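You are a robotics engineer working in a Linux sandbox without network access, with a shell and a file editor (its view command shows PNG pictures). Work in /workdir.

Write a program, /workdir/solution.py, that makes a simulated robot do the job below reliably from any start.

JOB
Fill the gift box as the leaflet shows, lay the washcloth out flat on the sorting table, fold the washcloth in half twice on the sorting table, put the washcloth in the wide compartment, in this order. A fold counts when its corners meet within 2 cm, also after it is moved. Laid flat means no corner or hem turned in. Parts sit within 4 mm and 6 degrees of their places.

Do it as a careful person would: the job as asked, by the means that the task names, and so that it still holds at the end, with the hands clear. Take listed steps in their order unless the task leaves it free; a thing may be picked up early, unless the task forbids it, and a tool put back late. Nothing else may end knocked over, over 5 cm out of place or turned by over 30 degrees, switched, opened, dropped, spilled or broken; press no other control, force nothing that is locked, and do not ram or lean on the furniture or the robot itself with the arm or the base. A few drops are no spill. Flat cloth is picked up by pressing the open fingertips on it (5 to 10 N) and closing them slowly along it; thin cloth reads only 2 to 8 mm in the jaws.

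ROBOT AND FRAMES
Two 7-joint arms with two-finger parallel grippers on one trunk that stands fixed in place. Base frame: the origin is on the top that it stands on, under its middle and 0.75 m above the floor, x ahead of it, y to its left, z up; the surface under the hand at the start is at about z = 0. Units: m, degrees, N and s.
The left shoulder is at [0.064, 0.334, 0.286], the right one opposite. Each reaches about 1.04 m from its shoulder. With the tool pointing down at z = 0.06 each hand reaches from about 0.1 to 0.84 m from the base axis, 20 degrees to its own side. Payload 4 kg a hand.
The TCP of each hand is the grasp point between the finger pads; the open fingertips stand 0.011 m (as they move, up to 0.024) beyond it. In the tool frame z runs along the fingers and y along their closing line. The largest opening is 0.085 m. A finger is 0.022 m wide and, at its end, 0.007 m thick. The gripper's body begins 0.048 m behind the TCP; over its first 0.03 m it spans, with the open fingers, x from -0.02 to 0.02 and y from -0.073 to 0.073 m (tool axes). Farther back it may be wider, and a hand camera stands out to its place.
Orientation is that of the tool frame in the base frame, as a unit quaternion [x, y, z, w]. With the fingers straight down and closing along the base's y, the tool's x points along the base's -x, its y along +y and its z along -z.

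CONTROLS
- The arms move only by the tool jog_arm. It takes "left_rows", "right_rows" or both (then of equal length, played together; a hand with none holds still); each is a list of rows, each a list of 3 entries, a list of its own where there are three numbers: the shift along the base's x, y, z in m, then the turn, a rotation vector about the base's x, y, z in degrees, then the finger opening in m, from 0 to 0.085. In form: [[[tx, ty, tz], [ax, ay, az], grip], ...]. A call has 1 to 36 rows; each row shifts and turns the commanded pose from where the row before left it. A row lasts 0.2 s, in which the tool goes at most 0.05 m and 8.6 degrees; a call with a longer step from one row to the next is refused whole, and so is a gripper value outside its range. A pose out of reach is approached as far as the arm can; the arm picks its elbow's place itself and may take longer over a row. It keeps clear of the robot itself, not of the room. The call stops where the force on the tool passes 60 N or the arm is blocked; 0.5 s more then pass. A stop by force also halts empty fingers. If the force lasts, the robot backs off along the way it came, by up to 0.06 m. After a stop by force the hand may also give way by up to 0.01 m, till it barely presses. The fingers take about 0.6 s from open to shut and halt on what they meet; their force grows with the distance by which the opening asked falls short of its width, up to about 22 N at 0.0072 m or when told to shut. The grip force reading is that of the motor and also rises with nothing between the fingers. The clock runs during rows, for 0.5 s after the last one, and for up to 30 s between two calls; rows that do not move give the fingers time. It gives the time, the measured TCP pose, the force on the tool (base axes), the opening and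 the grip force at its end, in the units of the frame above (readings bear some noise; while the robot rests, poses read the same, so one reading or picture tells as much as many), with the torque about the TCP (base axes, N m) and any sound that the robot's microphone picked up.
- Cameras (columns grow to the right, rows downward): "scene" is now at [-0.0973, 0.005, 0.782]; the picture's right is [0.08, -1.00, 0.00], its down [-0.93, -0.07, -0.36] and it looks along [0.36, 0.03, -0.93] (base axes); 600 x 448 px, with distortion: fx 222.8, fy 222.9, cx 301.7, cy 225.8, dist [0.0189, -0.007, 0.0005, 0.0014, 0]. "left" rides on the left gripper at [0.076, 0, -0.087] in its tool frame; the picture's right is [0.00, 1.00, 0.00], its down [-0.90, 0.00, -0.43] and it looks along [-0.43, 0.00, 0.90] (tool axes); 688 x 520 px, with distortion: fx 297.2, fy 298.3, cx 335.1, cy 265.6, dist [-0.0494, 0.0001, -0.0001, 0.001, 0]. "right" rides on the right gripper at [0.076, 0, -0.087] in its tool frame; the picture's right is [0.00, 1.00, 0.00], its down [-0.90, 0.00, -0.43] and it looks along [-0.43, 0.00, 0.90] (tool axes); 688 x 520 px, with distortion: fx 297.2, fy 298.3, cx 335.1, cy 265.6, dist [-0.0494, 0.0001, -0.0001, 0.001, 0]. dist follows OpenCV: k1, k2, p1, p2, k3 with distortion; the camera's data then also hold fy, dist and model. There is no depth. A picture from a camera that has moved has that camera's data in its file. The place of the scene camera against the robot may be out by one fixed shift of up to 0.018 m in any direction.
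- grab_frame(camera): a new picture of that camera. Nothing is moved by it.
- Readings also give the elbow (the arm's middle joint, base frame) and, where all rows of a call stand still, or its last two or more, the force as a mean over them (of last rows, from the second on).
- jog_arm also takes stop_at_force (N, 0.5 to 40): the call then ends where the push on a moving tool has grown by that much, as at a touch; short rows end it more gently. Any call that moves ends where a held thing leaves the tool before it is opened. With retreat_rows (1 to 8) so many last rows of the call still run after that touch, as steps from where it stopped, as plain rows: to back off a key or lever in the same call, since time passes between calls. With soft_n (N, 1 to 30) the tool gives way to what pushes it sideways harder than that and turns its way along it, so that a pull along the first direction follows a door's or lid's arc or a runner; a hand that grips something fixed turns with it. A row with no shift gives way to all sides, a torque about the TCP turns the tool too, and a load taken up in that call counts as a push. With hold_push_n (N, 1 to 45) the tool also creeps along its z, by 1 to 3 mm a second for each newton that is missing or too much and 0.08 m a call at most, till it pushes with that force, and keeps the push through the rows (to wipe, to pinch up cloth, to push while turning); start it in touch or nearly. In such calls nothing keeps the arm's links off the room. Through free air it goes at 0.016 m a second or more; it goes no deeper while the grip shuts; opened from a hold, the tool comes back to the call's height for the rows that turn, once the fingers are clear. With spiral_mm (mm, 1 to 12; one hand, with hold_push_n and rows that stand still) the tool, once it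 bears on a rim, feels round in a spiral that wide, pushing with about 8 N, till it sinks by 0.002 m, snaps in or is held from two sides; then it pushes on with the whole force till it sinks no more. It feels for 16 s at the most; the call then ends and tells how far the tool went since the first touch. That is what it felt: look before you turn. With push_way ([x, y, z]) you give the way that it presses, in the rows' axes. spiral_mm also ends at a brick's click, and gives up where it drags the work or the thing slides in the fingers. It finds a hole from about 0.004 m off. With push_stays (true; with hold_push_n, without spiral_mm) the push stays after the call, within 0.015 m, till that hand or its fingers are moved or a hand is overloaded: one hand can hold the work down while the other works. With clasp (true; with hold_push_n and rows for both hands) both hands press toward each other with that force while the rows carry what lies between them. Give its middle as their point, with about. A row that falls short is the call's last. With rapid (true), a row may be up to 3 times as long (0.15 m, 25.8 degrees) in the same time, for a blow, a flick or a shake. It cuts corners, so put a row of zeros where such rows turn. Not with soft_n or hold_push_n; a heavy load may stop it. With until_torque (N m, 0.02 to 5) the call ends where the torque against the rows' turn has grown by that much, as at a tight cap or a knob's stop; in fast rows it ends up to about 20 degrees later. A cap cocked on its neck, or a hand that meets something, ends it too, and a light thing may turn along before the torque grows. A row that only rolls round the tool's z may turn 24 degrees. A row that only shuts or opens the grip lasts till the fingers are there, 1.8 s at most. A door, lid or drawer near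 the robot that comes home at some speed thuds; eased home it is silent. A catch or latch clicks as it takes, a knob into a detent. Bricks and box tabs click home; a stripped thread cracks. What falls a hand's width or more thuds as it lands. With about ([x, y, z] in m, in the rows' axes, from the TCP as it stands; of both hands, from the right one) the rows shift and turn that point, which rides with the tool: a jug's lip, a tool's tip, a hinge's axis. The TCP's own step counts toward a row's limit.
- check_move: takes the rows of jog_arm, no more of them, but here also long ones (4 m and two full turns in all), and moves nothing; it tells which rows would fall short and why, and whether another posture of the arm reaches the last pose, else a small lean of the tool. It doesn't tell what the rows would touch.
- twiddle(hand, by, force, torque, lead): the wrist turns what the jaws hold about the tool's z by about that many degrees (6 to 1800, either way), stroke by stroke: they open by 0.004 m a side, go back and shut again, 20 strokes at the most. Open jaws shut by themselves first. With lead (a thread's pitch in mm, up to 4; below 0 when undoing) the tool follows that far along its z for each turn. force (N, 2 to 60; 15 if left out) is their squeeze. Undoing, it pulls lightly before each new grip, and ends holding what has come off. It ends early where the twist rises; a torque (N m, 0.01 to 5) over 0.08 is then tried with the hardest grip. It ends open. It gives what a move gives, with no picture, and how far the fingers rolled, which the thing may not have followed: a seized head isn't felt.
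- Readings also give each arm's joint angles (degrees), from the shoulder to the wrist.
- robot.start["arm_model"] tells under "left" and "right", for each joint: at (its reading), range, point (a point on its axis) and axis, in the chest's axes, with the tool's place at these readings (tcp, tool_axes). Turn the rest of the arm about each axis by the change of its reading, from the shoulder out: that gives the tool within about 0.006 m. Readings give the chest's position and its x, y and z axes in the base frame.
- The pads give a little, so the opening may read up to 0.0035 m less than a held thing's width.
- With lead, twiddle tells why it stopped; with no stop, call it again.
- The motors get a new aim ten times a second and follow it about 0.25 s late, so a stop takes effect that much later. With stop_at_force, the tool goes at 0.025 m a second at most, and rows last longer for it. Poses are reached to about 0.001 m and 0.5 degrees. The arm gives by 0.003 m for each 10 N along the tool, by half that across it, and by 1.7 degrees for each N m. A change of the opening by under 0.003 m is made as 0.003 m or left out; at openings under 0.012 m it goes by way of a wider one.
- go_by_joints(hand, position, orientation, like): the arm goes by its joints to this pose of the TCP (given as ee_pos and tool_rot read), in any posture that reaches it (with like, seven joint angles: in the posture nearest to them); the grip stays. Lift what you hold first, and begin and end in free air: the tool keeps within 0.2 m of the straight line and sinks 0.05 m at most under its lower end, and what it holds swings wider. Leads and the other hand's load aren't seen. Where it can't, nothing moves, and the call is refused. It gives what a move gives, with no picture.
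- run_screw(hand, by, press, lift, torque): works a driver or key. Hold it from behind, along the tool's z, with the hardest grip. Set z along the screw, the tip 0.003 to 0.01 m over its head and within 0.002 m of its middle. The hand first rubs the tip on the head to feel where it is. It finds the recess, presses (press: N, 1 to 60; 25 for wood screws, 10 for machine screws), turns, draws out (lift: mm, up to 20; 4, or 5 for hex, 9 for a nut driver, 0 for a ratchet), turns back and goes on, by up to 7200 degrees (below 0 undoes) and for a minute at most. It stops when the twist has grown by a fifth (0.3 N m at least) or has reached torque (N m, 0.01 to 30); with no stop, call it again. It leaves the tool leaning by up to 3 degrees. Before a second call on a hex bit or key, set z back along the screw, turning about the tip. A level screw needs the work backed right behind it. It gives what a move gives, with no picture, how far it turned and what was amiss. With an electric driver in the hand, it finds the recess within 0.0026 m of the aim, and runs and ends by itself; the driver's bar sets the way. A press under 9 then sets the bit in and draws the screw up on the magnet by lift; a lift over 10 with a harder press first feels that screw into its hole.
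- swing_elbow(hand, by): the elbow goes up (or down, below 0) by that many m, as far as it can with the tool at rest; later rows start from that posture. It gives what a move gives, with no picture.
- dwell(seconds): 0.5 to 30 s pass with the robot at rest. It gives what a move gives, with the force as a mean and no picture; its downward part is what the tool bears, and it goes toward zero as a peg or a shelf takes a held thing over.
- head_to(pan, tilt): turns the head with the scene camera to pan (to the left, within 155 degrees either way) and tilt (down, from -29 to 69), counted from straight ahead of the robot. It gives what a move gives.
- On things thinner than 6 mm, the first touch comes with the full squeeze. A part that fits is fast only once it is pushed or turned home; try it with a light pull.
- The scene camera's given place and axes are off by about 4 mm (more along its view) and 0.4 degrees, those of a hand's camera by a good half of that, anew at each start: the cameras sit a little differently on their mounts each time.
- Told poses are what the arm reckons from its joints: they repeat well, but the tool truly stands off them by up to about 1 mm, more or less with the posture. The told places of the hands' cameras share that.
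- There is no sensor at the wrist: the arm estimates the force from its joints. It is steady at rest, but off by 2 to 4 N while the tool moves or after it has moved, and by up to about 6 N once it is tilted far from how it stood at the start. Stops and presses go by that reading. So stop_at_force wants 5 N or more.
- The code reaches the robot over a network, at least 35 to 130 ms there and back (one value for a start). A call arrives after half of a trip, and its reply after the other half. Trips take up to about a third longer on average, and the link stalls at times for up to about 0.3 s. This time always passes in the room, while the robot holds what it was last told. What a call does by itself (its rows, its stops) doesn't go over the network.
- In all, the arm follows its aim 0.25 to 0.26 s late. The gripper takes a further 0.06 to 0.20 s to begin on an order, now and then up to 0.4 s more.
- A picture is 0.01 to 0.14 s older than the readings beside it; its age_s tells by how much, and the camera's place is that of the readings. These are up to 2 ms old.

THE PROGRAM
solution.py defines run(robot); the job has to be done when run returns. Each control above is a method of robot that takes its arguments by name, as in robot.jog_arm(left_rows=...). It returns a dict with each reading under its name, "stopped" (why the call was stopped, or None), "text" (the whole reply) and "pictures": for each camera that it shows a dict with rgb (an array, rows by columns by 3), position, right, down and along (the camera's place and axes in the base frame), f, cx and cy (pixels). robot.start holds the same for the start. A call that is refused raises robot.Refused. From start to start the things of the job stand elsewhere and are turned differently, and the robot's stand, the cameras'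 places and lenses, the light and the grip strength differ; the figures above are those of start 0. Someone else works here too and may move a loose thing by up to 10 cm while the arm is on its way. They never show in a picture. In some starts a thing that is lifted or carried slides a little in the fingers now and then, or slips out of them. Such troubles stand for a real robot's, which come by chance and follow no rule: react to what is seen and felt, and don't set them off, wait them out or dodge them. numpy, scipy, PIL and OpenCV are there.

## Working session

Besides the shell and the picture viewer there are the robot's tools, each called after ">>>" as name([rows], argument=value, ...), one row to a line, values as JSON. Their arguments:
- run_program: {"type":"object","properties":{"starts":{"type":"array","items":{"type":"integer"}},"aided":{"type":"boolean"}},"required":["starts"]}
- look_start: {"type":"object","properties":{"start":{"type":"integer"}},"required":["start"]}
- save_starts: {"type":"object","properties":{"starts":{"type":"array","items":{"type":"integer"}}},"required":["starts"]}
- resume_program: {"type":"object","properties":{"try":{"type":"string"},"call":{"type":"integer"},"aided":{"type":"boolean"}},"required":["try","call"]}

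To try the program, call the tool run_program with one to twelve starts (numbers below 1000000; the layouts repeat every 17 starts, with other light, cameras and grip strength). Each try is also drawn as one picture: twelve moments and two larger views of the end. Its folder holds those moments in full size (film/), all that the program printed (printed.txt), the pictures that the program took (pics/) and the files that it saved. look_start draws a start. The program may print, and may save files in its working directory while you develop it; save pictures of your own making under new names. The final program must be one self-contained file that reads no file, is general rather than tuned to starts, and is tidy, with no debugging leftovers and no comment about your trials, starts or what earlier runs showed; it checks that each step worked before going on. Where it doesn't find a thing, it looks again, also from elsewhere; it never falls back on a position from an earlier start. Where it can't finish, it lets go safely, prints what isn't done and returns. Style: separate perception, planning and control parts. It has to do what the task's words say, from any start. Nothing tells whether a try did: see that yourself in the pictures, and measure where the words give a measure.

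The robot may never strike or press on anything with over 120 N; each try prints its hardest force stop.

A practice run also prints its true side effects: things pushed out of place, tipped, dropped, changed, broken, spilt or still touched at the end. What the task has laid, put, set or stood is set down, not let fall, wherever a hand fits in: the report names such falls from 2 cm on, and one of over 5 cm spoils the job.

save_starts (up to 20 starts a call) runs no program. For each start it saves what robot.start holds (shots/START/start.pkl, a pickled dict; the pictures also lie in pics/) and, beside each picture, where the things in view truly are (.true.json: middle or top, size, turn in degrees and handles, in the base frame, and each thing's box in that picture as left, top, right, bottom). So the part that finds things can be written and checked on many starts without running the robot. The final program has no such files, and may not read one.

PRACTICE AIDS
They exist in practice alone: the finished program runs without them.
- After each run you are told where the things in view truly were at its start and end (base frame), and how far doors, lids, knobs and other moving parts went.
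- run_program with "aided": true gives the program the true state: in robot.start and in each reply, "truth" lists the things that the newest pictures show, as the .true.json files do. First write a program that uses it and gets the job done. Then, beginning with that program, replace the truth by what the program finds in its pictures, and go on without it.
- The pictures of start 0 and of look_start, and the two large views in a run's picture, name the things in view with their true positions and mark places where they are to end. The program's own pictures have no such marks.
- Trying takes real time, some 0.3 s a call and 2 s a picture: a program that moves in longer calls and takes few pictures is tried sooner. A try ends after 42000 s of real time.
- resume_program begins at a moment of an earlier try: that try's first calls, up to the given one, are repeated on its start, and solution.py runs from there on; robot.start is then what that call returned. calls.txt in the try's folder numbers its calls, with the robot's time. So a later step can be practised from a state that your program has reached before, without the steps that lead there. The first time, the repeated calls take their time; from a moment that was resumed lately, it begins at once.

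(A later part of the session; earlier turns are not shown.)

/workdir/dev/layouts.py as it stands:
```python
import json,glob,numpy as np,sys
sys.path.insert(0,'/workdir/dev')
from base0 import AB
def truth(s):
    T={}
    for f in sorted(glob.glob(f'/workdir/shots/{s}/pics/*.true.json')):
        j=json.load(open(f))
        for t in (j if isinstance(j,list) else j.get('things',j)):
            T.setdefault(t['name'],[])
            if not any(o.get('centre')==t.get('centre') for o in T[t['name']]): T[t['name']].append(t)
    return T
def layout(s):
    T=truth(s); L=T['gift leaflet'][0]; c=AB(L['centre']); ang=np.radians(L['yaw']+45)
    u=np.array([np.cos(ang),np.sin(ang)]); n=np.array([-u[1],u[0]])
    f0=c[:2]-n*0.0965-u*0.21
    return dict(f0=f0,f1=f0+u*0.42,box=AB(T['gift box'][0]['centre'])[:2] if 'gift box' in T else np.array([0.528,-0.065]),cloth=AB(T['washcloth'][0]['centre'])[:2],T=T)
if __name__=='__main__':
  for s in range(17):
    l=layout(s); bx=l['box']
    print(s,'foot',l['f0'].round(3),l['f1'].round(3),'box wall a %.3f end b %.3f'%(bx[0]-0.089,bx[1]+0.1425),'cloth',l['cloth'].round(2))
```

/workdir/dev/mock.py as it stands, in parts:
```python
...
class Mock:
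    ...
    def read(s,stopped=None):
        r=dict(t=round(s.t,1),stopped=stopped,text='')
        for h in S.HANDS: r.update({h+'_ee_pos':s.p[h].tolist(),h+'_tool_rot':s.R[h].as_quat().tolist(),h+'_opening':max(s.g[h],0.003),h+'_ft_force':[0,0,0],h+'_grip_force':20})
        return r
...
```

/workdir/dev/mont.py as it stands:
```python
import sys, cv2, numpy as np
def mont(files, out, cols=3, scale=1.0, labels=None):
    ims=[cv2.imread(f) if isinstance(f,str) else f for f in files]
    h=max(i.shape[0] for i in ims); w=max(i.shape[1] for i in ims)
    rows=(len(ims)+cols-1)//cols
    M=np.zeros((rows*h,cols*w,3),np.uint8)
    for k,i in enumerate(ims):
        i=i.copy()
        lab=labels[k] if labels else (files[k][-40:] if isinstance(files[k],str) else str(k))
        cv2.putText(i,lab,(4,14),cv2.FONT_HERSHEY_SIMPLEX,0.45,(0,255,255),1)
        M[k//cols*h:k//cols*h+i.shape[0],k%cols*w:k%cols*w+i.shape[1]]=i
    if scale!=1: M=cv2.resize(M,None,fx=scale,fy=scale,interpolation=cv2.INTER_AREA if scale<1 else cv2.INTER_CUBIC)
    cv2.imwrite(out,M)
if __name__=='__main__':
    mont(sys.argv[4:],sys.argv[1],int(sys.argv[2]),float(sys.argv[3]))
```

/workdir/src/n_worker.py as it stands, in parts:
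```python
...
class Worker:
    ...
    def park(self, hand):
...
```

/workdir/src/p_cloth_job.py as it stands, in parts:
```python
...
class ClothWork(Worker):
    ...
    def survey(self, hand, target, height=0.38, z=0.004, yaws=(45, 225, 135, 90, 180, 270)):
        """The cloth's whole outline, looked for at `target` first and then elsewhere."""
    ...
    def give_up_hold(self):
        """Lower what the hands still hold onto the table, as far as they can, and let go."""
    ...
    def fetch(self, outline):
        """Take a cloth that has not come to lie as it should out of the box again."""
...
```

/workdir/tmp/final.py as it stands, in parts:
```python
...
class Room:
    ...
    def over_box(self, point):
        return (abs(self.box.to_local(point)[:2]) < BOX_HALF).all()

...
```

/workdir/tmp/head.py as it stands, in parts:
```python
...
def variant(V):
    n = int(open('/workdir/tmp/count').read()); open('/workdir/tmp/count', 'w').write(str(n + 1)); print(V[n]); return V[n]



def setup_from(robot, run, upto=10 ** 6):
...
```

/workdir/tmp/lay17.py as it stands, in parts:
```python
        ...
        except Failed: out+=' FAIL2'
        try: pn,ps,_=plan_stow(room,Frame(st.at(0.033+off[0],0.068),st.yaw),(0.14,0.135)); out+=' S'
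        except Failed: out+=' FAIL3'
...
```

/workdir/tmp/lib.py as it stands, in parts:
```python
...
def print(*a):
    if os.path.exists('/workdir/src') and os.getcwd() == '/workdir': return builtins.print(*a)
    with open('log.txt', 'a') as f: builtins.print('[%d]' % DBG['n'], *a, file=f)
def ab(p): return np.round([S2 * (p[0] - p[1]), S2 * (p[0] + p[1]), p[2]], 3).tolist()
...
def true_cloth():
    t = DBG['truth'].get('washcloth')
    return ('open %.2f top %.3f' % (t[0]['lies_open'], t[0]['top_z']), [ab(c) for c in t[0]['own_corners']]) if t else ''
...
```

```bash
cd /workdir; cat src/o_box_job.py src/z_main.py src/y_debug.py
```

```text
# ======================================================================================
# The job: the gift box
# ======================================================================================

class BoxWork(Worker):
    """The right hand puts the parts into the box one by one."""

    # Where to look for parts and with which yaw, in the box's frame. Strips are seen at a slant.
    JAR_VANTAGES = ((0.22, -0.02, 90), (0.25, 0.08, 270), (0.05, -0.05, 90), (0.35, -0.1, 90))
    STRIP_VANTAGES = ((0.21, 0.15, 270), (0.22, -0.1, 90), (0.1, 0.05, 180), (0.3, 0.05, 0))

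    def __init__(self, arms, room):
        super().__init__(arms, room)
        self.placed = []

    def note_jars(self, view):
        """Keep track of the jars that are still to be packed."""
        jars = self.room.jars
        for colour in COLOURS.keys() - {part.colour for part in self.placed}:
            known = jars[colour].origin if colour in jars else self.room.box.at(0.22, -0.07)
            for place in sorted(spot_jars(view, colour), key=lambda place: span(place, known)):
                lid = span(place, known) < 0.3 and outline_jar([view], colour, place)
                if lid and lid_shows(view, colour, lid):
                    jars[colour] = lid
                    break

    def look_around(self, vantage=JAR_VANTAGES[0]):
        """A picture of the parts from high above."""
        u, v, turn = vantage
        box = self.room.box
        view = self.look_at("right", box.at(u, v), 0.36, [box.yaw + turn, box.yaw + turn + 180])
        self.note_jars(view)
        return view

    def find_strip(self, part):
        """Measure a strip from beside its middle, where both ends show alike."""
        for vantage in self.STRIP_VANTAGES:
            view, box = self.look_around(vantage), self.room.box
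            strip = spot_strip(view, part.length, box.at(0.16, 0.03), 0.2, box, 0.45)
            print("  rough", strip and true_part(part, strip), DBG["strip_fit"].pieces) #DBG
            if strip is None:
                continue
            nearer = math.copysign(1, strip.to_local(view.position)[1])
            for side in (nearer, -nearer):
                view = self.look_at("right", strip.at(0, side * 0.045), 0.14, [strip.yaw - side * 90])
                close = spot_strip(view, part.length, strip.origin, 0.024, box, 0.7)
                print("  fine", close and true_part(part, close), DBG["strip_fit"].pieces) #DBG
                if close:
                    return close
        raise Failed(f"the {part.name} is not in sight")

    def find_jar(self, part):
        """Measure a jar's lid from two sides."""
        for vantage in (None, *self.JAR_VANTAGES):
            if vantage:
                self.look_around(vantage)
            if part.colour not in self.room.jars:
                continue
            views, lid = [], self.room.jars[part.colour]
            for turn in (90, 180):
                yaws = [self.room.box.yaw + turn + half for half in (0, 180)]
                views.append(self.look_from("right", plan_hover(self.room, lid.origin, yaws)))
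                lid = fit_lid(views, part.colour, outline_jar(views, part.colour, lid.origin))
                print("  lid", lid and (true_part(part, lid), DBG["lid_fit"].pieces)) #DBG
                if lid is None:
                    break
            else:
                upright = Frame(lid.origin, 0.0) if lid.tilt < 5 else None
                return fit_lid(views, part.colour, upright, (0.01, 0.01, 0.005, 0, 0, 0)) or lid
        raise Failed(f"the {part.name} is not in sight")

    def take(self, part, grasp, start):
        """Grip the part; returns the grasp as it came out."""
        arms = self.arms
        pose = grasp.pose(start, grasp.wide)
        self.travel("right", pose.shifted(start.axes[2] * 0.06))
        if part.colour and not lid_shows(arms.look("right"), part.colour, start):
            raise Failed("it has been moved")
        arms.go("right", pose.shifted(start.axes[2] * 0.03))
        if arms.probe({"right": pose}, force=8.0):
            raise Failed("something is in the fingers' way")
        arms.set_grip("right", 0.0)
        print("  gripped", arms.opening("right"), arms.force("right")) #DBG
        self.check_held(part)
        return grasp.as_taken(start, arms.pose("right"))

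    def holds(self, part):
        return self.arms.grip["right"] == 0 and -0.0016 < self.arms.opening("right") - part.width < 0.003

    def check_held(self, part):
        if not self.holds(part):
            raise Failed("it is not in the fingers")

    def seat(self, part, grasp, end):
        """Lower the part till it stands; where it catches, try a little to the side."""
        arms = self.arms
        for along, across in JAR_OFFSETS if part.colour else STRIP_OFFSETS:
            seat = grasp.pose(end.moved((along, across, 0)))
            if along or across:
                above = arms.pose("right").p[2] - seat.p[2] + 0.005
                arms.go("right", arms.commanded("right").raised(0.005), seat.raised(above))
            arms.creep("right", [seat], 7.0, 0.02 if part.colour else 0.0018)
            self.check_held(part)
            print("  seat %.4f" % (arms.pose("right").p[2] - seat.p[2]), along, across, arms.force("right"), bool(arms.reading["stopped"])) #DBG
            if arms.pose("right").p[2] - seat.p[2] < 0.01:
                return
        raise Failed("it does not go in")

    def let_go(self, grasp):
        loose = self.arms.commanded("right").opened(grasp.loose)
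        self.arms.go("right", loose, loose.raised(0.01), loose.raised(0.025), loose.raised(0.09))

    def carry(self, part, grasp, start, end):
        poses = plan_carry(grasp, part, start, end)
        self.arms.go("right", *poses[:2], step=0.025)
        self.arms.go("right", *poses[2:], step=0.035)
        self.check_held(part)

    def set_in(self, part, grasp, end):
        arms = self.arms
        turn = round((end.yaw - part.goal(self.room.box).yaw) / 15) * 15
        self.follow_box(arms.look("right"))
        print("  above", true_in_hand(part, grasp, end, arms)) #DBG
        end = part.goal(self.room.box).moved((0, 0, 0), turn)
        first, *entry = plan_entry(grasp, part, end)
        arms.go("right", first.raised(0.016), first.raised(0.008), step=0.02)
        if arms.creep("right", [first] + entry, force=7.0) and not part.colour:
            arms.look("right"); print("  caught", true_in_hand(part, grasp, end, arms)) #DBG
            raise Failed("it catches on the rim")
        arms.trim("right")
        self.seat(part, grasp, end)
        print("   end off", np.round(ab((arms.pose("right").p - grasp.pose(end).p) * 1e3), 1), "%.2f" % (arms.pose("right").yaw - grasp.pose(end).yaw)) #DBG
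        self.let_go(grasp)

    def check_place(self, part):
        """Look at the part from where the hand has drawn back to, and from two more places."""
        above = self.arms.commanded("right")
        for side in (0, 1, -1) if part.colour else (1, -1):
            if side:
                self.arms.go("right", plan_aside(above, self.room.box, side))
            view = self.arms.look("right")
            self.follow_box(view)
            goal = part.goal(self.room.box)
            stands = jar_stands(view, part.colour, goal) if part.colour else strip_stands(view, part.length, goal)
            print("  placed", true_part(part, goal), stands, DBG["stands"]) #DBG
            if stands:
                return
        raise Failed("it does not stand in its place")

    def hand_back(self, part, grasp, start):
        """Stand a part that sits askew in the fingers down, to take it anew: a strip in its
        holder, a jar in the wide compartment."""
        arms = self.arms
        if part.colour:
            start = Frame(self.room.box.at(0, WIDE_MIDDLE, BOX_FLOOR + part.height), start.yaw)
        pose, over = arms.commanded("right"), plan_carry(grasp, part, start, start)[-1]
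        arms.go("right", pose.raised(over.p[2] - pose.p[2]), over, over.raised(-0.04), step=0.03)
        arms.probe({"right": grasp.pose(start)}, force=7.0)
        arms.look("right"); print("  handed back", arms.pose("right").p[2] - grasp.pose(start).p[2], true_in_hand(part, grasp, start, arms)) #DBG
        self.let_go(grasp)

    def back_off(self):
        """Open the fingers a little and draw them straight out."""
        pose = self.arms.pose("right")
        pose = pose.opened(max(pose.grip, min(self.arms.opening("right") + 0.01, WIDE_OPEN)))
        with suppress(Stopped):
            self.arms.go("right", pose, pose.raised(max(0.0, 0.16 - pose.p[2])), step=0.025)

    def pack(self, part):
        seen = self.find_jar(part) if part.colour else self.find_strip(part)
        self.room.jars.pop(part.colour, None)
        grasp, start, end = plan_grasp(self.room, part, seen, part.goal(self.room.box))
        grasp, box = self.take(part, grasp, start), self.room.box
        try:
            self.carry(part, grasp, start, end)
            self.set_in(part, grasp, end)
        except Failed:
            if self.holds(part):
                self.hand_back(part, grasp, start.carried(box, self.room.box))
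            raise
        self.room.note_packed(part)
        self.check_place(part)
        self.placed.append(part)

    def fill(self, parts):
        self.park("left")
        for part in parts:
            print(part.name, "t", self.arms.reading["t"]) #DBG
            for _ in range(5):
                try:
                    self.pack(part)
                    break
                except Failed as trouble:
                    print(f"The {part.name} needs another try: {trouble}")
                    self.back_off()
                    self.arms.look("right"); print("   truth", [(ab(t["centre"]), t["yaw"] + 45, t["tilt"]) for t in DBG["truth"].get(part.name)]) #DBG
            else:
                raise Failed(f"the {part.name} is not in the box")


# ======================================================================================
# The whole job
# ======================================================================================

def run(robot):
    arms, room = Arms(robot), Room()
    survey, box, cloth = Survey(arms, room), BoxWork(arms, room), ClothWork(arms, room)
    left_to_do = ["fill the gift box", "lay the washcloth flat, fold it twice and put it in the box"]
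    try:
        box.fill(plan_parts(survey.explore(box.look_around)))
        del left_to_do[0]
        print("BOX DONE", arms.reading["t"]) #DBG
        cloth.pack()
        print("Done: the box is filled and the folded washcloth lies in its wide compartment.")
    except Exception as trouble:
        import traceback; print(traceback.format_exc()[-900:]) #DBG
        print(f"Not done: {'; '.join(left_to_do)} ({trouble}).")
    survey.let_down()
    print("end", arms.reading["t"]) #DBG
import pickle, os
DBG = dict(n=0, truth={}, verbose=False)
S2 = math.sqrt(.5)
import builtins
def print(*a):
    if os.path.exists('/workdir/src') and os.getcwd() == '/workdir': return builtins.print(*a)
    with open('log.txt', 'a') as f: builtins.print('[%d]' % DBG['n'], *a, file=f)
def ab(p): return np.round([S2 * (p[0] - p[1]), S2 * (p[0] + p[1]), p[2]], 3).tolist()
def P(a, b, z=0.0): return np.array([S2 * (a + b), S2 * (b - a), z])
def note_truth(reading):
    seen = {}
    for t in reading.get('truth') or []: seen.setdefault(t['name'], []).append(t)
    DBG['truth'].update(seen)
def log_picture(arms, camera, reply):
    DBG['n'] += 1; note_truth(reply); DBG['pic'] = reply['pictures'][camera]
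    p = dict(reply['pictures'][camera]); rgb = p.pop('rgb')
    cv2.imwrite('v%03d.png' % DBG['n'], rgb[:, :, ::-1])
    pickle.dump(dict(p, truth=reply.get('truth'), camera=camera, mount=arms.mount[camera], cast=arms.cast[camera], t=arms.reading['t']), open('v%03d.pkl' % DBG['n'], 'wb'))
def log_jog(arms, steps, trouble):
    if DBG['verbose'] or (trouble and 'force on' not in trouble and 'grown' not in trouble):
        for h in steps:
            q = arms.pose(h)
            print('   jog', h, 't', arms.reading['t'], ab(q.p), 'goal', ab(steps[h][-1].p), 'yaw %.0f/%.0f' % (q.yaw, steps[h][-1].yaw), 'F', arms.force(h), 'op', arms.opening(h), (trouble or '')[:110])
        if trouble and 'short' in trouble: print('    ', [l[:250] for l in arms.reading['text'].split('\n') if 'reach' in l])
def true_corners():
    t = DBG['truth'].get('washcloth')
    return np.array(t[0]['own_corners']) if t else None
def true_gap(p):
    C = true_corners()
    if C is None: return ''
    d = np.linalg.norm((C - p)[:, :2], axis=1); return 'c%d:%.0fmm' % (d.argmin(), d.min() * 1000)
def true_cloth():
    t = DBG['truth'].get('washcloth')
    return ('open %.2f top %.3f' % (t[0]['lies_open'], t[0]['top_z']), [ab(c) for c in t[0]['own_corners']]) if t else ''
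def fold_report():
    t = DBG['truth']['washcloth'][0]; C = np.array([ab(c) for c in t['own_corners']])
    D = np.linalg.norm(C[:, None] - C[None], axis=2); H = np.linalg.norm((C[:, None] - C[None])[..., :2], axis=2); near = D < 0.1
    return 'gap3d %.3f xy %.3f top %.3f' % (D[near].max(), H[near].max(), t['top_z']), C.tolist()
def gaps():
    r, C = fold_report(); C = np.array(C); C = C[np.argsort(C[:, 2])]
    if np.ptp(C[:, 0]) > 0.15 and (C[:, 0] < C[:, 0].mean()).sum() == 2:
        W, E = C[C[:, 0] < C[:, 0].mean()], C[C[:, 0] > C[:, 0].mean()]
        return r + ' W %s E %s' % tuple((np.r_[X[1, :2] - X[0, :2], X[1, 2]] * 1000).round().astype(int).tolist() for X in (W, E))
    C = np.array(fold_report()[1]); k = DBG.get('order') or [0, 1, 2, 3]
    return r + ' ' + str(((C[k] - [*C[k[0], :2], 0]) * 1000).round().astype(int).tolist())
def note_order(cloth):
    L = cloth.to_local(true_corners()); DBG['order'] = [int(np.argmax(L[:, :2] @ d)) for d in ((-1, -1), (-1, 1), (1, 1), (1, -1))]
def log_outline(arms, hand, outline):
    v = View(DBG['pic']); im = cv2.convertScaleAbs(v.rgb[:, :, ::-1].copy(), alpha=1.3)
    if outline is not None:
        for c in outline.corners:
            q = tuple(v.project(c.point).astype(int).tolist()); cv2.circle(im, q, 6, (0, 255, 255), 1); cv2.putText(im, '%.0f' % c.angle, (q[0] + 6, q[1]), 0, 0.45, (0, 255, 255), 1)
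    if true_corners() is not None:
        for c in true_corners(): cv2.circle(im, tuple(v.project(c).astype(int).tolist()), 2, (0, 255, 0), -1)
    cv2.imwrite('o%03d.jpg' % DBG['n'], im)
def true_leaflet(room):
    L = DBG['truth']['gift leaflet'][0]; room.leaflet = Frame(at_height(L['centre'], 0) - unit(L['yaw'] + 90) * 0.0965, L['yaw'])
def true_room(robot):
    room = Room(); note_truth(robot.start); T = DBG['truth']
    if 'gift box' not in T: T['gift box'] = [dict(centre=[0.327, -0.419, 0], yaw=-45)]
    L = T['gift leaflet'][0]; room.leaflet = Frame(at_height(L['centre'], 0) - unit(L['yaw'] + 90) * 0.0965, L['yaw'])
    B = T['gift box'][0]; room.box = Frame(at_height(B['centre'], 0), B['yaw'])
    return room


def true_part(part, frame):
    ts = DBG['truth'].get(part.name)
    if not ts: return ''
    c = frame.at(0, 0, -part.height / 2); t = min(ts, key=lambda t: math.dist(t['centre'], c)); d = (np.array(t['centre']) - c) * 1e3
    return '%s y%.1f t%s/%.1f@%.0f' % (np.round([S2 * (d[0] - d[1]), S2 * (d[0] + d[1]), d[2]], 1).tolist(), 0 if part.colour else wrap(t['yaw'] - frame.yaw, 180), t.get('tilt'), frame.tilt, bearing(frame.lean) + 45)
def true_in_hand(part, grasp, frame, arms):
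    now = arms.pose('right'); nom = grasp.pose(frame); R = now.rot @ nom.rot.T
    up = R @ frame.axes[2]
    f = Frame(now.p + R @ (frame.origin - nom.p), bearing(R @ frame.axes[0]), unit(bearing(up)) * math.degrees(math.acos(min(1, up[2]))))
    pickle.dump((part.name, part.length, part.colour, f.origin, f.yaw, f.lean, grasp.along), open('h%03d.pkl' % DBG['n'], 'wb'))
    return true_part(part, f) + ' op %.4f' % arms.opening('right')
```

```bash
cd /workdir; cat src/p_cloth_job.py
```

```text
# ======================================================================================
# The job: the washcloth
# ======================================================================================

class ClothWork(Worker):

    def check_held(self, *hands):
        if not all(map(self.arms.grips_something, hands)):
            raise Failed("the cloth slipped out of the fingers")

    def survey(self, hand, target, height=0.38, z=0.004, yaws=(45, 225, 135, 90, 180, 270)):
        """The cloth's whole outline, looked for at `target` first and then elsewhere."""
        for attempt in range(4):
            pose = plan_view(self.room, hand, at_height(target, 0), height, yaws)
            outline = find_cloth(self.look_from(hand, pose), self.room, z)
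            log_outline(self.arms, hand, outline) #DBG
            if outline is not None and (outline.whole or attempt > 1):
                return outline
            if outline is None:
                outline = find_cloth(self.arms.look("scene"), self.room)
            if outline is not None:
                target = outline.centre
            height, yaws = height + 0.03, yaws[1:] + yaws[:1]
        raise Failed("the washcloth is not in sight")

    def gets_at(self, hand, pinch):
        return self.arms.can_follow({hand: [pinch.pose(pinch.opening, z) for z in (0.1, 0.0)]})

    def pinch(self, hand, pinch, corner=True, z=0.004):
        """Take the rim; a last look from close above corrects the aim at a corner."""
        above = pinch.pose(pinch.opening, pinch.height + 0.053)
        outline = find_cloth(self.look_from(hand, above), self.room, z)
        log_outline(self.arms, hand, outline) #DBG
        if outline is None or min(span(p, pinch.point) for p in outline.points) > 0.02:
            raise Failed("the cloth is no longer where it was seen")
        seen = outline.corner_near(pinch.point, 0.015) if corner else None
        return self.gather(hand, replace(pinch, point=seen.point) if seen else pinch)

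    def gather(self, hand, pinch):
        """Press the open fingers on the cloth and close them along it."""
        arms = self.arms
        for slant in (0, 6):
            pinch = replace(pinch, lean=pinch.lean + unit(pinch.inward) * slant)
            arms.go(hand, pinch.pose(pinch.opening, pinch.height))
            if not arms.probe({hand: pinch.pose(pinch.opening, -0.008)}):
                raise Failed("the fingers did not meet the table")
            z = arms.pose(hand).tip[2] #DBG
            openings = [*np.linspace(pinch.opening, 0.38 * pinch.opening, 4), 0.0, 0.0]
            arms.press(hand, [pinch.pose(opening) for opening in openings], force=8.0)
            print("  pinched", hand, "z %.4f" % z, "op", arms.opening(hand), "gf", arms.reading[hand + "_grip_force"], "lean", np.round(pinch.lean), true_gap(arms.pose(hand).tip)) #DBG
            if arms.grips_something(hand):
                return pinch
            arms.go(hand, arms.pose(hand).raised(0.015))
        raise Failed("the fingers did not catch the cloth")

    def let_go(self, *hands, opening=0.025):
        """Open the hands where they are and lift them off."""
        poses = {hand: self.arms.pose(hand).opened(opening) for hand in hands}
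        with suppress(Stopped):
            self.arms.move({hand: [pose, pose, pose.raised(max(0.0, 0.1 - pose.p[2]))]
                            for hand, pose in poses.items()})

    def give_up_hold(self):
        """Lower what the hands still hold onto the table, as far as they can, and let go."""
        paths = {}
        for hand in filter(self.arms.grips_something, HANDS):
            pose = self.arms.pose(hand)
            tip = self.spread.at(SIDE[hand] * 0.085, 0.03, 0.04)
            low = plan_pose(self.room, hand, tip, pose.yaw, grips=(0.025,))
            if low is not None and pose.p[2] > 0.08:
                low = low.opened(0.0)
                paths[hand] = [low.raised(pose.p[2] - low.p[2]), low]
        with suppress(Stopped):
            if paths:
                self.arms.move(paths, step=0.03)
        for hand in HANDS:
            self.let_go(hand)

    def first_pinch(self, outline, tried):
        """A pinch for the left hand at the most corner-like place of a crumpled cloth."""
        def promise(corner):
            return (min(corner.flaw, 2.5) - 15 * span(corner.point, outline.centre)
                    + 3 * sum(span(corner.point, point) < 0.02 for point in tried))

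        places = [(corner.point, corner.inward) for corner in sorted(outline.corners, key=promise)]
        for index in range(0, len(outline.points), 15):
            middle, way = outline.line(index, -0.015, 0.015)
            places.append((middle, bearing(way) + 90))
        for point, inward in places:
            pinch = plan_pinch(self.room, "left", point, inward, lambda pinch: 0 < pinch.yaw < 200)
            if pinch and self.gets_at("left", pinch):
                tried.append(point)
                return pinch
        raise Failed("the cloth lies where no hand gets at it")

    def outline_at(self, hand, target, height, yaws):
        pose = plan_view(self.room, hand, at_height(target, 0), height, yaws)
        outline = find_cloth(self.look_from(hand, pose), self.room)
        log_outline(self.arms, hand, outline) #DBG
        if outline is None or not outline.corners:
            raise Failed("no corner of the cloth is in sight")
        return outline

    def trail(self, pinch):
        """Hang the cloth from the left hand and draw it out; returns its outline and far end."""
        arms, way = self.arms, self.lane[1]
        self.park("right")
        self.pinch("left", pinch)
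        poses = plan_trail(self.room, self.lane)
        start = arms.pose("left")
        lift = start.blend(poses[0], 0.4)
        arms.go("left", start.raised(0.04), lift.raised(0.3 - lift.p[2]), poses[0], step=0.035)
        arms.wait(0.6)
        arms.go("left", *poses[1:], step=0.03)
        self.check_held("left")
        held = arms.pose("left").tip
        outline = self.outline_at("right", held + unit(way) * 0.28, 0.25, [way + 90, way + 270])
        end = max(outline.corners, key=lambda corner: span(corner.point, held) - 0.01 * corner.flaw)
        print(" trail length %.3f" % span(end.point, held), "held", true_gap(held), "end", true_gap(end.point), "flaw %.1f" % end.flaw) #DBG
        return outline, end

    def take_corner_and_flank(self, pinch):
        """End with a corner in the left hand and the rim near the opposite one in the right.

        What hangs lowest is always a corner, and from a corner the cloth trails longest.
        """
        for attempt in range(5):
            outline, end = self.trail(pinch)
            held = self.arms.pose("left").tip
            if span(end.point, held) > (0.3 if attempt else 0.33):
                for pinch in plan_flank_pinches(self.room, outline, end, held):
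                    if self.gets_at("right", pinch):
                        return self.pinch("right", pinch, corner=False)
            self.park("right")
            self.let_go("left")
            pinch = plan_pinch(self.room, "left", end.point, end.inward,
                               lambda pinch: 0 < pinch.yaw < 200)
            if pinch is None:
                break
        raise Failed("no corner came free")

    def draw_out_hem(self, pinch):
        """Get both ends of a hem into the hands; returns the yaws that may leave it untwisted."""
        arms, spread = self.arms, self.spread
        pinch = self.take_corner_and_flank(pinch)
        paths = plan_drape(self.room, spread, max(pinch.yaw + spread.yaw - self.lane[1], 65))
        self.lift({hand: paths[hand][:2] for hand in HANDS})
        arms.look("left"); print("   hang", true_cloth(), [ab(arms.pose(h).tip) for h in HANDS]) #DBG
        arms.move({hand: paths[hand][2:] for hand in HANDS}, step=0.025)
        self.let_go("right")
        self.check_held("left")
        held = arms.pose("left").tip
        outline = self.outline_at("right", spread.at(0.015, 0.05), 0.22, [spread.yaw + 180])
        for corner in sorted(outline.corners, key=lambda corner: 0.015 * corner.flaw
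                             - spread.to_local(corner.point)[1]):
            length = span(corner.point, held)
            print("   apex", ab(corner.point), "len %.3f ang %.0f flaw %.1f" % (length, corner.angle, corner.flaw), true_gap(corner.point)) #DBG
            if corner.flaw < 2 and 0.18 < length < CLOTH_SIDE + 0.01 and spread.to_local(corner.point)[1] > 0:
                plan = plan_hem_pinch(self.room, "right", corner, held, spread)
                if plan:
                    self.pinch("right", plan[0])
                    return [{"left": spread.yaw + turn, "right": plan[1]} for turn in (0, 180)]
        raise Failed("no side corner landed in the open")

    def take_free_hem(self, outline):
        """Take both ends of a hem that lies open on the leaflet's side, if there is one."""
        for right, left in free_hems(outline):
            if abs(wrap(bearing(right.point - left.point) - self.spread.yaw)) > 50:
                continue
            plans = {"left": plan_hem_pinch(self.room, "left", left, right.point, self.spread),
                     "right": plan_hem_pinch(self.room, "right", right, left.point, self.spread)}
            if all(plans.values()):
                for hand, (pinch, _) in plans.items():
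                    self.pinch(hand, pinch)
                squares = {hand: square for hand, (_, square) in plans.items()}
                self.lift({hand: [pose] for hand, pose in plan_stretch(self.spread, squares, SLACK_HEM).items()})
                return squares, span(left.point, right.point) - CLOTH_SIDE + HEM_IN_HAND
        return None

    def lift(self, paths):
        """Raise the cloth in both hands onto `paths` without pulling it taut on the way."""
        ways = {}
        for hand, path in paths.items():
            part_way = self.arms.pose(hand).blend(path[0], 0.3)
            ways[hand] = [part_way.raised(0.15 - part_way.p[2])] + path
        self.arms.carry(ways, step=0.03)
        self.check_held(*HANDS)

    def feel_hem(self, choices):
        """The yaws at which the hem is longest, as a twist shortens it, and its length."""
        arms, felt = self.arms, []

        def slack(squares):
            return {hand: [pose] for hand, pose in plan_stretch(self.spread, squares, SLACK_HEM).items()}

        self.lift(slack(choices[0]))
        for squares in choices:
            arms.move(slack(squares))
            met = arms.probe(plan_stretch(self.spread, squares, HEM_IN_HAND + 0.008), 6.0, step=0.0015)
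            self.check_held(*HANDS)
            felt.append((arms.tips_apart() - 0.004 * len(felt), squares))
            print(" felt %.4f" % arms.tips_apart(), squares, met) #DBG
            arms.move(slack(squares))
            if not met:
                break
        length, squares = max(felt, key=lambda pair: pair[0])
        if length < HEM_IN_HAND - 0.03:
            raise Failed("the hands do not hold the ends of one hem")
        arms.move(slack(squares))
        return squares, length

    def lay_flat(self, squares, length):
        paths = plan_lay(self.room, self.spread, squares, min(length - 0.005, HEM_IN_HAND))
        self.arms.carry({hand: paths[hand][:2] for hand in HANDS}, step=0.025)
        self.arms.wait(0.6)
        self.arms.move({hand: paths[hand][2:] for hand in HANDS}, step=0.022)
        self.check_held(*HANDS)
        self.let_go(*HANDS)

    def make_room(self):
        self.park("right")
        self.find_leaflet()
        poses = plan_nudge(self.room)
        if poses:
            self.travel("left", poses[0])
            self.arms.go("left", poses[1], poses[1].blend(poses[0], 0.4).raised(0.03), step=0.012)
            self.find_leaflet()
        self.lane, self.spread = plan_lane(self.room), plan_spread(self.room)
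        self.strip = plan_strip(self.room, self.spread)
        print("lane", ab(self.lane[0]), self.lane[1], "spread", ab(self.spread.origin), self.spread.yaw + 45) #DBG

    def flatten(self):
        """Returns the flat cloth's frame and the pinches at its far corners."""
        tried, relaid = [], False
        for _ in range(18):
            try:
                self.park("right")
                outline = self.survey("left", self.spread.origin)
                print("survey t", self.arms.reading["t"], "area %.2f" % (outline.area / CLOTH_SIDE ** 2), "flat", flat_corners(outline) is not None, true_cloth()) #DBG
                if self.room.over_box(outline.centre):
                    self.fetch(outline)
                    continue
                plan = flat_corners(outline) and plan_far_pinches(self.room, outline, self.spread.yaw)
                if plan:
                    return plan
                hem = None if relaid else self.take_free_hem(outline)
                relaid = hem is not None
                self.lay_flat(*(hem or self.feel_hem(self.draw_out_hem(self.first_pinch(outline, tried)))))
            except Failed as trouble:
                print("Flattening starts over:", trouble)
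                self.give_up_hold()
        raise Failed("the washcloth did not come to lie flat")

    def corner_below(self, cameras, expected, within, flaw, z=0.004):
        """The outline and its corner near `expected`, seen by a hand that holds the cloth up."""
        for camera in cameras:
            outline = find_cloth(self.arms.look(camera), self.room, z)
            log_outline(self.arms, camera, outline) #DBG
            corner = outline and outline.corner_near(expected, within, flaw)
            if corner:
                print("   lower", camera, ab(corner.point - expected), true_gap(corner.point)) #DBG
                return outline, corner
        raise Failed("the corner to fold onto is not in sight")

    def approach(self, landings):
        self.arms.move({hand: landing.approach(self.room, hand) for hand, landing in landings.items()},
                       step=0.02)
        self.check_held(*landings)

    def release(self, landings):
        paths = {hand: landing.release(self.room, hand) for hand, landing in landings.items()}
        print("   land", {h: (ab(p[0].tip), np.round(ab(p[0].lean)[:2]).tolist()) for h, p in paths.items()}) #DBG
        self.arms.move({hand: path[:1] for hand, path in paths.items()}, step=0.012)
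        with suppress(Stopped):
            self.arms.move({hand: path[1:] for hand, path in paths.items()})

    def fold_first(self, cloth, plans):
        """Both hands take the far hem, draw the cloth away from the robot and fold it toward it."""
        note_order(cloth) #DBG
        strip = self.strip
        for hand, (pinch, _) in plans.items():
            self.pinch(hand, pinch)
        squares = {hand: square for hand, (_, square) in plans.items()}
        self.arms.move(plan_draw_back(self.room, cloth, strip, squares), step=0.02)
        self.check_held(*HANDS)
        lower = {hand: self.corner_below((hand, OTHER[hand]), strip.at(side * CLOTH_SIDE / 2, 0),
                                         0.06, 2)[1].point for hand, side in SIDE.items()}
        self.approach(first_fold_landings(lower, strip))
        for hand in HANDS:
            with suppress(Failed):
                lower[hand] = self.corner_below((hand,), lower[hand], 0.02, 1)[1].point
        self.release(first_fold_landings(lower, strip))

    def slide(self, poses):
        """Shift the cloth over the table under the left hand's open fingers."""
        self.travel("left", poses[0].raised(0.03))
        if not self.arms.probe({"left": poses[0].raised(-0.005)}):
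            raise Failed("the fingers did not meet the table")
        self.arms.press("left", poses, force=6.0)
        self.let_go("left", opening=poses[0].grip)

    def fold_second(self):
        """The left hand takes the end near the box, draws the cloth on and folds it back."""
        for _ in range(3):
            outline = self.check_fold(self.strip.at(0, 0.065), ONE_FOLD, (0.286, 0.145))
            strip, far = far_end(outline, self.strip.yaw)
            plan = plan_second_fold(self.room, far, strip.yaw)
            if plan:
                break
            self.slide(plan_slide(self.room, strip, far))
        else:
            raise Failed("the cloth stays too near the box")
        self.pinch("left", plan[0], corner=False)
        self.arms.go("left", *plan[1], step=0.02)
        self.check_held("left")
        outline, corner = self.corner_below(("left",), strip.at(-0.036, CLOTH_SIDE / 4), 0.05, 2, ONE_FOLD)
        landings = {"left": second_fold_landing(outline.along(corner, END_FROM_FOLD + 0.005), strip.yaw)}
        self.approach(landings)
        self.release(landings)

    def check_fold(self, target, z, most):
        """The folded cloth's outline. Corners that miss each other make it longer or wider."""
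        self.park("right")
        outline = self.survey("left", target, 0.26, z)
        _, sides = cloth_frame(outline, self.strip.yaw)
        print("  FOLD rect", np.round(sides, 4), "area %.4f" % outline.area, gaps()) #DBG
        if (sides > most).any() or outline.area < 0.73 * np.prod(most):
            raise Failed("the corners do not meet")
        return outline

    def view_compartment(self):
        box = self.room.box
        view = self.look_at("right", box.at(0, WIDE_MIDDLE), 0.25, [box.yaw + turn for turn in (90, 180, 270)])
        self.follow_box(view)
        return view

    def pad_in_box(self):
        """The pad's outline in the wide compartment; one that is not square has come apart."""
        box = self.room.box
        outline = find_cloth(self.view_compartment(), self.room, BOX_FLOOR + 0.014)
        log_outline(self.arms, "right", outline) #DBG
        if outline is None or not self.room.over_box(outline.centre):
            raise Failed("the cloth is not in the wide compartment")
        sides = cloth_frame(outline, box.yaw)[1]
        print("  INBOX", gaps(), np.round(self.room.box.to_local(true_corners()).mean(0), 3).tolist(), np.round(corner_stack(outline, self.room.box), 3), np.round(sides, 3), "area %.4f" % outline.area) #DBG
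        if sides.min() < 0.122 or sides.max() > 0.163:
            raise Failed("the folds have come apart")
        return outline

    def stow(self, outline):
        arms = self.arms
        self.park("left")
        self.view_compartment()
        pinch, poses, release = plan_stow(self.room, *cloth_frame(outline, self.strip.yaw + 90))
        self.pinch("right", pinch, corner=False, z=TWO_FOLDS)
        arms.go("right", *poses[:3], step=0.02)
        self.check_held("right")
        arms.go("right", *poses[3:6], step=0.02)
        arms.go("right", *poses[6:], step=0.012)
        self.check_held("right")
        arms.go("right", *release)

    def tuck(self):
        """The wall brings the corners together again that have drawn apart on the way."""
        stack = corner_stack(self.pad_in_box(), self.room.box)
        above, down, home, *away = plan_tuck(self.room.box, stack)
        self.travel("right", above)
        self.arms.go("right", down, step=0.012)
        self.arms.go("right", home, home, step=0.006)
        self.arms.go("right", *away, step=0.012)
        self.pad_in_box()

    def fetch(self, outline):
        """Take a cloth that has not come to lie as it should out of the box again."""
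        pinch, poses = plan_fetch(self.room, outline.centre, self.spread)
        self.park("left")
        self.travel("right", pinch.pose(pinch.opening, 0.1))
        self.gather("right", pinch)
        self.arms.go("right", *poses, step=0.03)
        self.let_go("right")

    def pack(self):
        self.make_room()
        for _ in range(6):
            cloth, plans = self.flatten()
            try:
                self.fold_first(cloth, plans)
                self.fold_second()
                self.stow(self.check_fold(self.strip.at(0.035, 0.065), TWO_FOLDS, (0.15, 0.145)))
                return self.tuck()
            except Failed as trouble:
                print("Folding starts over:", trouble)
                self.give_up_hold()
        raise Failed("the washcloth is not folded and packed")
```

```bash
cd /workdir; sed -i 's/Frame(st.at(0.033+off\[0\],0.068),st.yaw),(0.14,0.135))/Frame(st.at(0.033+off[0],0.068),st.yaw+90),(0.135,0.14))/' tmp/lay17.py; python3 dev/build.py dev; time python3 tmp/lay17.py; cat tmp/head.py; cat tmp/r5.py; cat dev/lg.sh; cat dev/build.py
```

```text
0 sp [0.234, 0.003] 7 st [0.239, -0.036]  0/0 8/10 L10 S | 0/0 12/10 L10 S | 0/0 8/10 sl20 S |
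1 sp [0.244, 0.011] -3 st [0.242, -0.029]  0/0 8/10 sl15 S | 0/0 12/15 L10 S | 0/0 8/10 sl35 S |
2 sp [0.265, 0.007] -9 st [0.243, -0.03]  0/0 12/15 sl15 S | 5/5 12/15 L10 S | 0/0 12/15 sl40 S |
3 sp [0.224, 0.001] 3 st [0.225, -0.029]  0/0 8/10 sl35 S | 5/5 12/10 sl15 S | 0/0 8/20 sl60 S |
4 sp [0.233, 0.007] -2 st [0.228, -0.008]  5/0 8/10 L10 S | 21/10 8/10 L10 S | 0/0 8/15 L10 S |
5 sp [0.232, 0.008] 14 st [0.242, -0.03]  0/0 8/5 L10 S | 0/0 8/10 L10 S | 0/0 5/5 sl15 S |
6 sp [0.234, 0.003] 7 st [0.239, -0.036]  0/0 8/10 L10 S | 0/0 12/10 L10 S | 0/0 8/10 sl20 S |
7 sp [0.235, 0.003] 9 st [0.241, -0.036]  0/0 8/10 L10 S | 0/0 8/10 L10 S | 0/0 8/10 sl15 S |
8 sp [0.23, 0.003] 8 st [0.24, -0.036]  0/0 8/10 L10 S | 0/0 8/10 L10 S | 0/0 8/10 sl20 S |
9 sp [0.256, 0.009] -4 st [0.245, -0.03]  0/0 12/10 sl15 S | 0/0 12/15 L10 S | 0/0 12/10 sl35 S |
10 sp [0.247, 0.002] -4 st [0.24, -0.038]  0/0 12/15 L7 S | 0/0 12/15 L10 S | 0/0 12/15 sl30 S |
11 sp [0.244, 0.001] 4 st [0.239, -0.039]  0/0 8/10 L10 S | 0/0 12/15 L10 S | 0/0 8/10 sl20 S |
12 sp [0.262, 0.013] -8 st [0.241, -0.024]  0/0 12/10 sl15 S | 10/5 12/15 L10 S | 0/0 12/10 sl40 S |
13 sp [0.229, 0.003] 6 st [0.241, -0.036]  0/0 8/10 L10 S | 0/0 12/10 L10 S | 0/0 8/10 sl20 S |
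14 sp [0.251, 0.008] -5 st [0.24, -0.031]  0/0 12/15 sl15 S | 0/0 12/15 L10 S | 0/0 12/15 sl35 S |
15 sp [0.242, 0.007] 0 st [0.246, -0.033]  0/0 8/10 L7 S | 0/0 12/10 L10 S | 0/0 8/10 sl35 S |
16 sp [0.247, 0.006] -4 st [0.241, -0.034]  0/0 12/15 L7 S | 0/0 12/15 L10 S | 0/0 12/15 sl35 S |


def setup113(robot):
    arms, room = Arms(robot), Room()
    arms.mount["left"] = np.array([1.23e-03, 6.4e-04, 4.4e-05, -2.57e-03, -3.73e-03, 9.99e-03])
    arms.mount["right"] = np.array([0.00389, -0.00154, -0.00395, -0.00251, -0.00958, 0.01088])
    room.box = Frame(np.array([0.327, -0.419, 0]), -45)
    room.leaflet = Frame(np.array([0.394, -0.023, 0]) - unit(49) * 0.0965, -41)
    w = ClothWork(arms, room); w.make_room()
    return arms, room, w

def stereo(w, target, yaw):
    base = plan_view(w.room, "left", target, 0.17, [yaw])
    for shift in ((0, 0), (0.035, 0), (-0.035, 0), (0, 0.03)):
        w.look_from("left", base.shifted(P(*shift)))
    print("stereo", ab(target), fold_report())


def variant(V):
    n = int(open('/workdir/tmp/count').read()); open('/workdir/tmp/count', 'w').write(str(n + 1)); print(V[n]); return V[n]



def setup_from(robot, run, upto=10 ** 6):
    import glob
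    arms, room, T = Arms(robot), Room(), {}
    for f in sorted(glob.glob('/workdir/runs/%s/v*.pkl' % run))[:upto]:
        p = pickle.load(open(f, 'rb'))
        arms.mount[p['camera']], arms.cast[p['camera']] = p['mount'], p['cast']
        for t in p['truth'] or []: T[t['name']] = t
    L, B = T['gift leaflet'], T['gift box']
    room.leaflet = Frame(at_height(L['centre'], 0) - unit(L['yaw'] + 90) * 0.0965, L['yaw'])
    room.box = Frame(at_height(B['centre'], 0), B['yaw'])
    w = ClothWork(arms, room)
    w.lane, w.spread = plan_lane(room), plan_spread(room); w.strip = plan_strip(room, w.spread)
    return arms, room, w

def order_by_height():
    C = true_corners(); b, t = int(C[:, 2].argmin()), int(C[:, 2].argmax())
    if (t - b) % 4 == 1: DBG['order'] = [b, (b - 1) % 4, (b + 2) % 4, t]
    elif (t - b) % 4 == 3: DBG['order'] = [b, (b + 1) % 4, (b + 2) % 4, t]
    else: print("order?", C.tolist())

def run(robot):
    run = variant(eval(open('/workdir/tmp/jobs').read()))
    arms, room, w = setup_from(robot, run)
    def stop(): raise Exception("one round only")
    w.give_up_hold = stop
    try:
        w.pack()
    except Exception:
        import traceback; print('CRASH', traceback.format_exc()[-400:])
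    print('end', arms.reading['t'])
#!/bin/bash
# lg.sh run start [width]
echo "== $2"; grep -v -E "^\[[0-9]+\] (box|  strip|lane|   hang|   elbow|  tips|  edge|  tip)" runs/$1_start$2/log.txt | sed -E "s/np.float64//g; s/\('open ([0-9.]+) top [0-9.]+', .*\]\]\)/open \1/; s/lean \[ ?-?0\. +-?0\. +0\.\] //; s/\{'left': \((-?[0-9]+)[^}]*\}/\1/; s/; the commanded.*//; s/ +/ /g" | cut -c1-${3:-200}
"""build.py [final | runfile]: join src/*.py into solution.py"""
import sys,glob,re
mode=sys.argv[1] if len(sys.argv)>1 else 'dev'
out=''
for f in sorted(glob.glob('/workdir/src/*.py')):
    n=f.split('/')[-1]
    if n.startswith('y_') and mode=='final': continue
    if n.startswith('z_') and mode not in('final','dev'): continue
    out+=open(f).read()
if mode=='final': out=''.join(l for l in out.splitlines(True) if '#DBG' not in l)
elif mode=='-': out+=sys.stdin.read()
elif mode!='dev': out+=open(mode).read()
open(sys.argv[2] if len(sys.argv)>2 else '/workdir/solution.py','w').write(out.rstrip('\n')+'\n')
compile(out,'solution.py','exec')
real	0m8.773s
user	0m8.097s
sys	0m0.476s
```

```bash
cd /workdir; cat > tmp/r12.py <<'EOF'

def run(robot):
    run = variant(eval(open('/workdir/tmp/jobs').read()))
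    arms, room, w = setup_from(robot, run)
    try:
        w.give_up_hold()
        w.park("right")
        outline = w.survey("left", w.spread.origin)
        print("survey", ab(outline.centre), outline.area, room.over_box(outline.centre), true_cloth())
        if room.over_box(outline.centre):
            w.fetch(outline)
        w.park("right")
        outline = w.survey("left", w.spread.origin)
        print("survey", ab(outline.centre), outline.area, room.over_box(outline.centre), true_cloth())
    except Exception:
        import traceback; print('CRASH', traceback.format_exc()[-600:])
    print('end', arms.reading['t'])
EOF
echo 0 > tmp/count; echo '["065_start125"]' > tmp/jobs; cat tmp/head.py tmp/r12.py | python3 dev/build.py -; tail -5 runs/090_start125/calls.txt; cat runs/090_start125/log.txt | tail
```

```text
127 245.7 s jog_arm
128 247.5 s jog_arm
129 249.5 s jog_arm
130 252.5 s jog_arm
131 252.6 s grab_frame
[0]   strip [0.246, -0.033, 0.0] [0.045 0.025 0.024]
[1] table ('gap3d 0.030 xy 0.014 top 0.038', [[0, 0, 3], [-10, 5, 7], [-11, 4, 13], [0, 13, 30]])
[1] Pinch(point=array([ 0.24845419, -0.07857655,  0.        ]), inward=226.92862701416016, yaw=316.92862701416016, lean=array([-5.46327099, -5.84402859,  0.        ]), depth=0.035, opening=0.049, height=0.05)
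[2]   pinched right z 0.0091 op 0.0068 gf 22.7 lean [-5. -6.  0.] c2:100mm
[3]   box (array([-0.5,  0.1,  0. ]), '-0.22', 62)
[3] STOWED ('gap3d 0.021 xy 0.019 top 0.070', [[0, 0, 3], [-18, -6, 13], [-100, 60, 34], [-100, 79, 38]]) [-0.089, 0.081, 0.022]
[3] stack [-0.118  0.156] [0.202 0.18 ]
[4]   box (array([-0. , -0.1,  0. ]), '-0.00', 73)
[4] TUCKED 0.005 ('gap3d 0.028 xy 0.026 top 0.097', [[0, 0, 87], [-21, 14, 97], [-98, 50, 13], [-98, 67, 29]]) [-0.059, 0.083, 0.056] [0.202 0.157]
[4] end 252.5
```

>>> resume_program(try="090_start125", call=125, aided=true)

```text
start 125: the program ran to its end; ended at 290 s after 17 calls; force stops 0; side effects: none; picture: runs/095_start125/film.png
truly, at the start (base frame, m): long strip middle [0.566, -0.481, 0.028], turned -45.0 degrees; short strip middle [0.495, -0.551, 0.028], turned -45.0 degrees; short strip middle [0.531, -0.516, 0.028], turned -45.0 degrees; pink jar middle [0.453, -0.597, 0.04], turned -7.0 degrees; yellow jar middle [0.468, -0.716, 0.04], turned 130.0 degrees; green jar middle [0.4, -0.544, 0.04], turned -32.0 degrees; purple jar middle [0.347, -0.598, 0.04], turned -107.0 degrees; orange jar middle [0.507, -0.65, 0.04], turned 18.0 degrees; blue jar middle [0.4, -0.651, 0.04], turned -82.0 degrees; washcloth middle [0.132, -0.18, 0.022], its own corners [[0.159, -0.218, 0.003], [0.134, -0.101, 0.007], [0.063, -0.196, 0.032], [0.135, -0.285, 0.003]], 27% lying open; sorting table top [0.362, -0.189, 0.0], turned -45.0 degrees; wide compartment top [0.365, -0.381, 0.01], turned -45.0 degrees; gift leaflet middle [0.423, -0.079, 0.133], turned -38.0 degrees; gift board middle [0.407, -0.498, 0.01], turned -45.0 degrees; gift box middle [0.328, -0.419, 0.031], turned -45.0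 degrees
truly, at the end (base frame, m): long strip middle [0.566, -0.481, 0.028], turned -45.0 degrees; short strip middle [0.495, -0.551, 0.028], turned -45.0 degrees; short strip middle [0.531, -0.516, 0.028], turned -45.0 degrees; pink jar middle [0.453, -0.597, 0.04], turned -7.0 degrees; yellow jar middle [0.468, -0.716, 0.04], turned 130.0 degrees; green jar middle [0.4, -0.544, 0.04], turned -32.0 degrees; purple jar middle [0.347, -0.598, 0.04], turned -107.0 degrees; orange jar middle [0.507, -0.65, 0.04], turned 18.0 degrees; blue jar middle [0.4, -0.651, 0.04], turned -82.0 degrees; washcloth middle [0.211, -0.226, 0.015], its own corners [[0.163, -0.236, 0.002], [0.206, -0.259, 0.003], [0.178, -0.201, 0.033], [0.17, -0.174, 0.03]], 28% lying open; sorting table top [0.362, -0.189, 0.0], turned -45.0 degrees; wide compartment top [0.365, -0.381, 0.01], turned -45.0 degrees; gift leaflet middle [0.443, -0.062, 0.133], turned -42.0 degrees; gift board middle [0.407, -0.498, 0.01], turned -45.0 degrees; gift box middle [0.328, -0.419, 0.031], turned -45.0 degrees; left drawer of the table middle [0.027, -0.1, -0.095], slid to 0.0 (shut 0.0, open 0.31)
truly, parts that move: left drawer of the table slides from 0 (shut) to 310 (open) mm: 0 at the start, 0 to 0 on the way, 0 at the end; right drawer of the table slides from 0 (shut) to 310 (open) mm: 0 at the start, 0 to 0 on the way, 0 at the end
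```

```bash
cd /workdir; cat runs/095_start125/log.txt | cut -c1-250; ls runs/095_start125; python3 dev/mont.py tmp/m.jpg 2 0.8 runs/095_start125/o*.jpg
```

```text
[0] 065_start125
[0]   strip [0.246, -0.033, 0.0] [0.045 0.025 0.024]
[1] survey [0.505, -0.002, 0.0] 0.023476304782142864 True ('open 0.30 top 0.070', [[0.399, -0.018, 0.013], [0.404, -0.036, 0.003], [0.486, 0.061, 0.038], [0.467, 0.062, 0.034]])
[1]   pinched right z 0.0241 op 0.0143 gf 38.5 lean [0. 0. 0.] c2:62mm
[1]    elbow right 0.191 -> 0.043 [66.5, -35.5, 99.3, 93.8, 35.6, 81.7, -15.8] [90.1, -17.9, 147.7, 93.2, 10.2, 71.6, 10.9] [0.672, -0.318, 0.28]
[1]    unwind right [90.1, -17.9, 147.7, 93.2, 10.2, 71.6, 10.9]
[1]    -> [-61.9, 16.1, 1.3, 92.6, -0.2, 71.2, 18.3]
[2] survey [0.311, -0.006, 0.0] 0.020061000015330267 False ('open 0.28 top 0.033', [[0.282, -0.052, 0.002], [0.329, -0.037, 0.003], [0.268, -0.016, 0.033], [0.243, -0.003, 0.03]])
[2] end 290.1
calls.txt
film
film.png
log.txt
o001.jpg
o002.jpg
pics
printed.txt
solution.py
v001.pkl
v001.png
v002.pkl
v002.png
```

View /workdir/tmp/m.jpg

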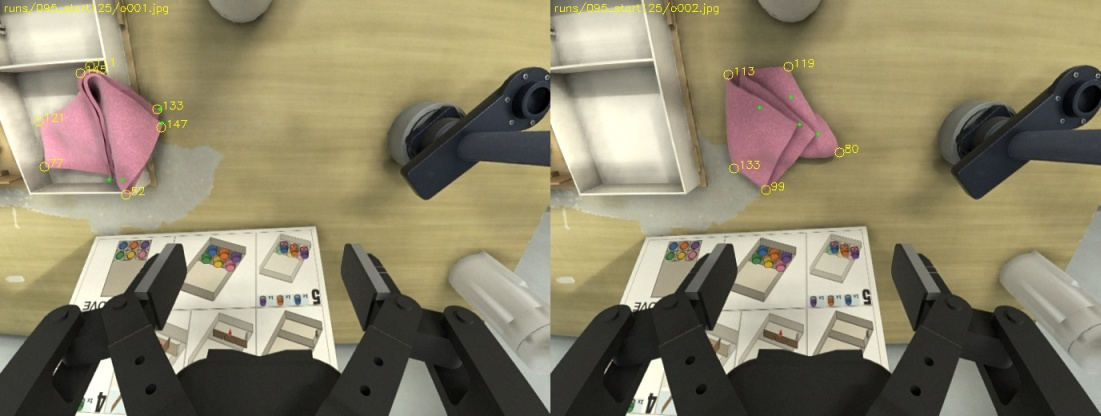

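```bash
cd /workdir; python3 dev/build.py dev
```

```text
(no output)
```

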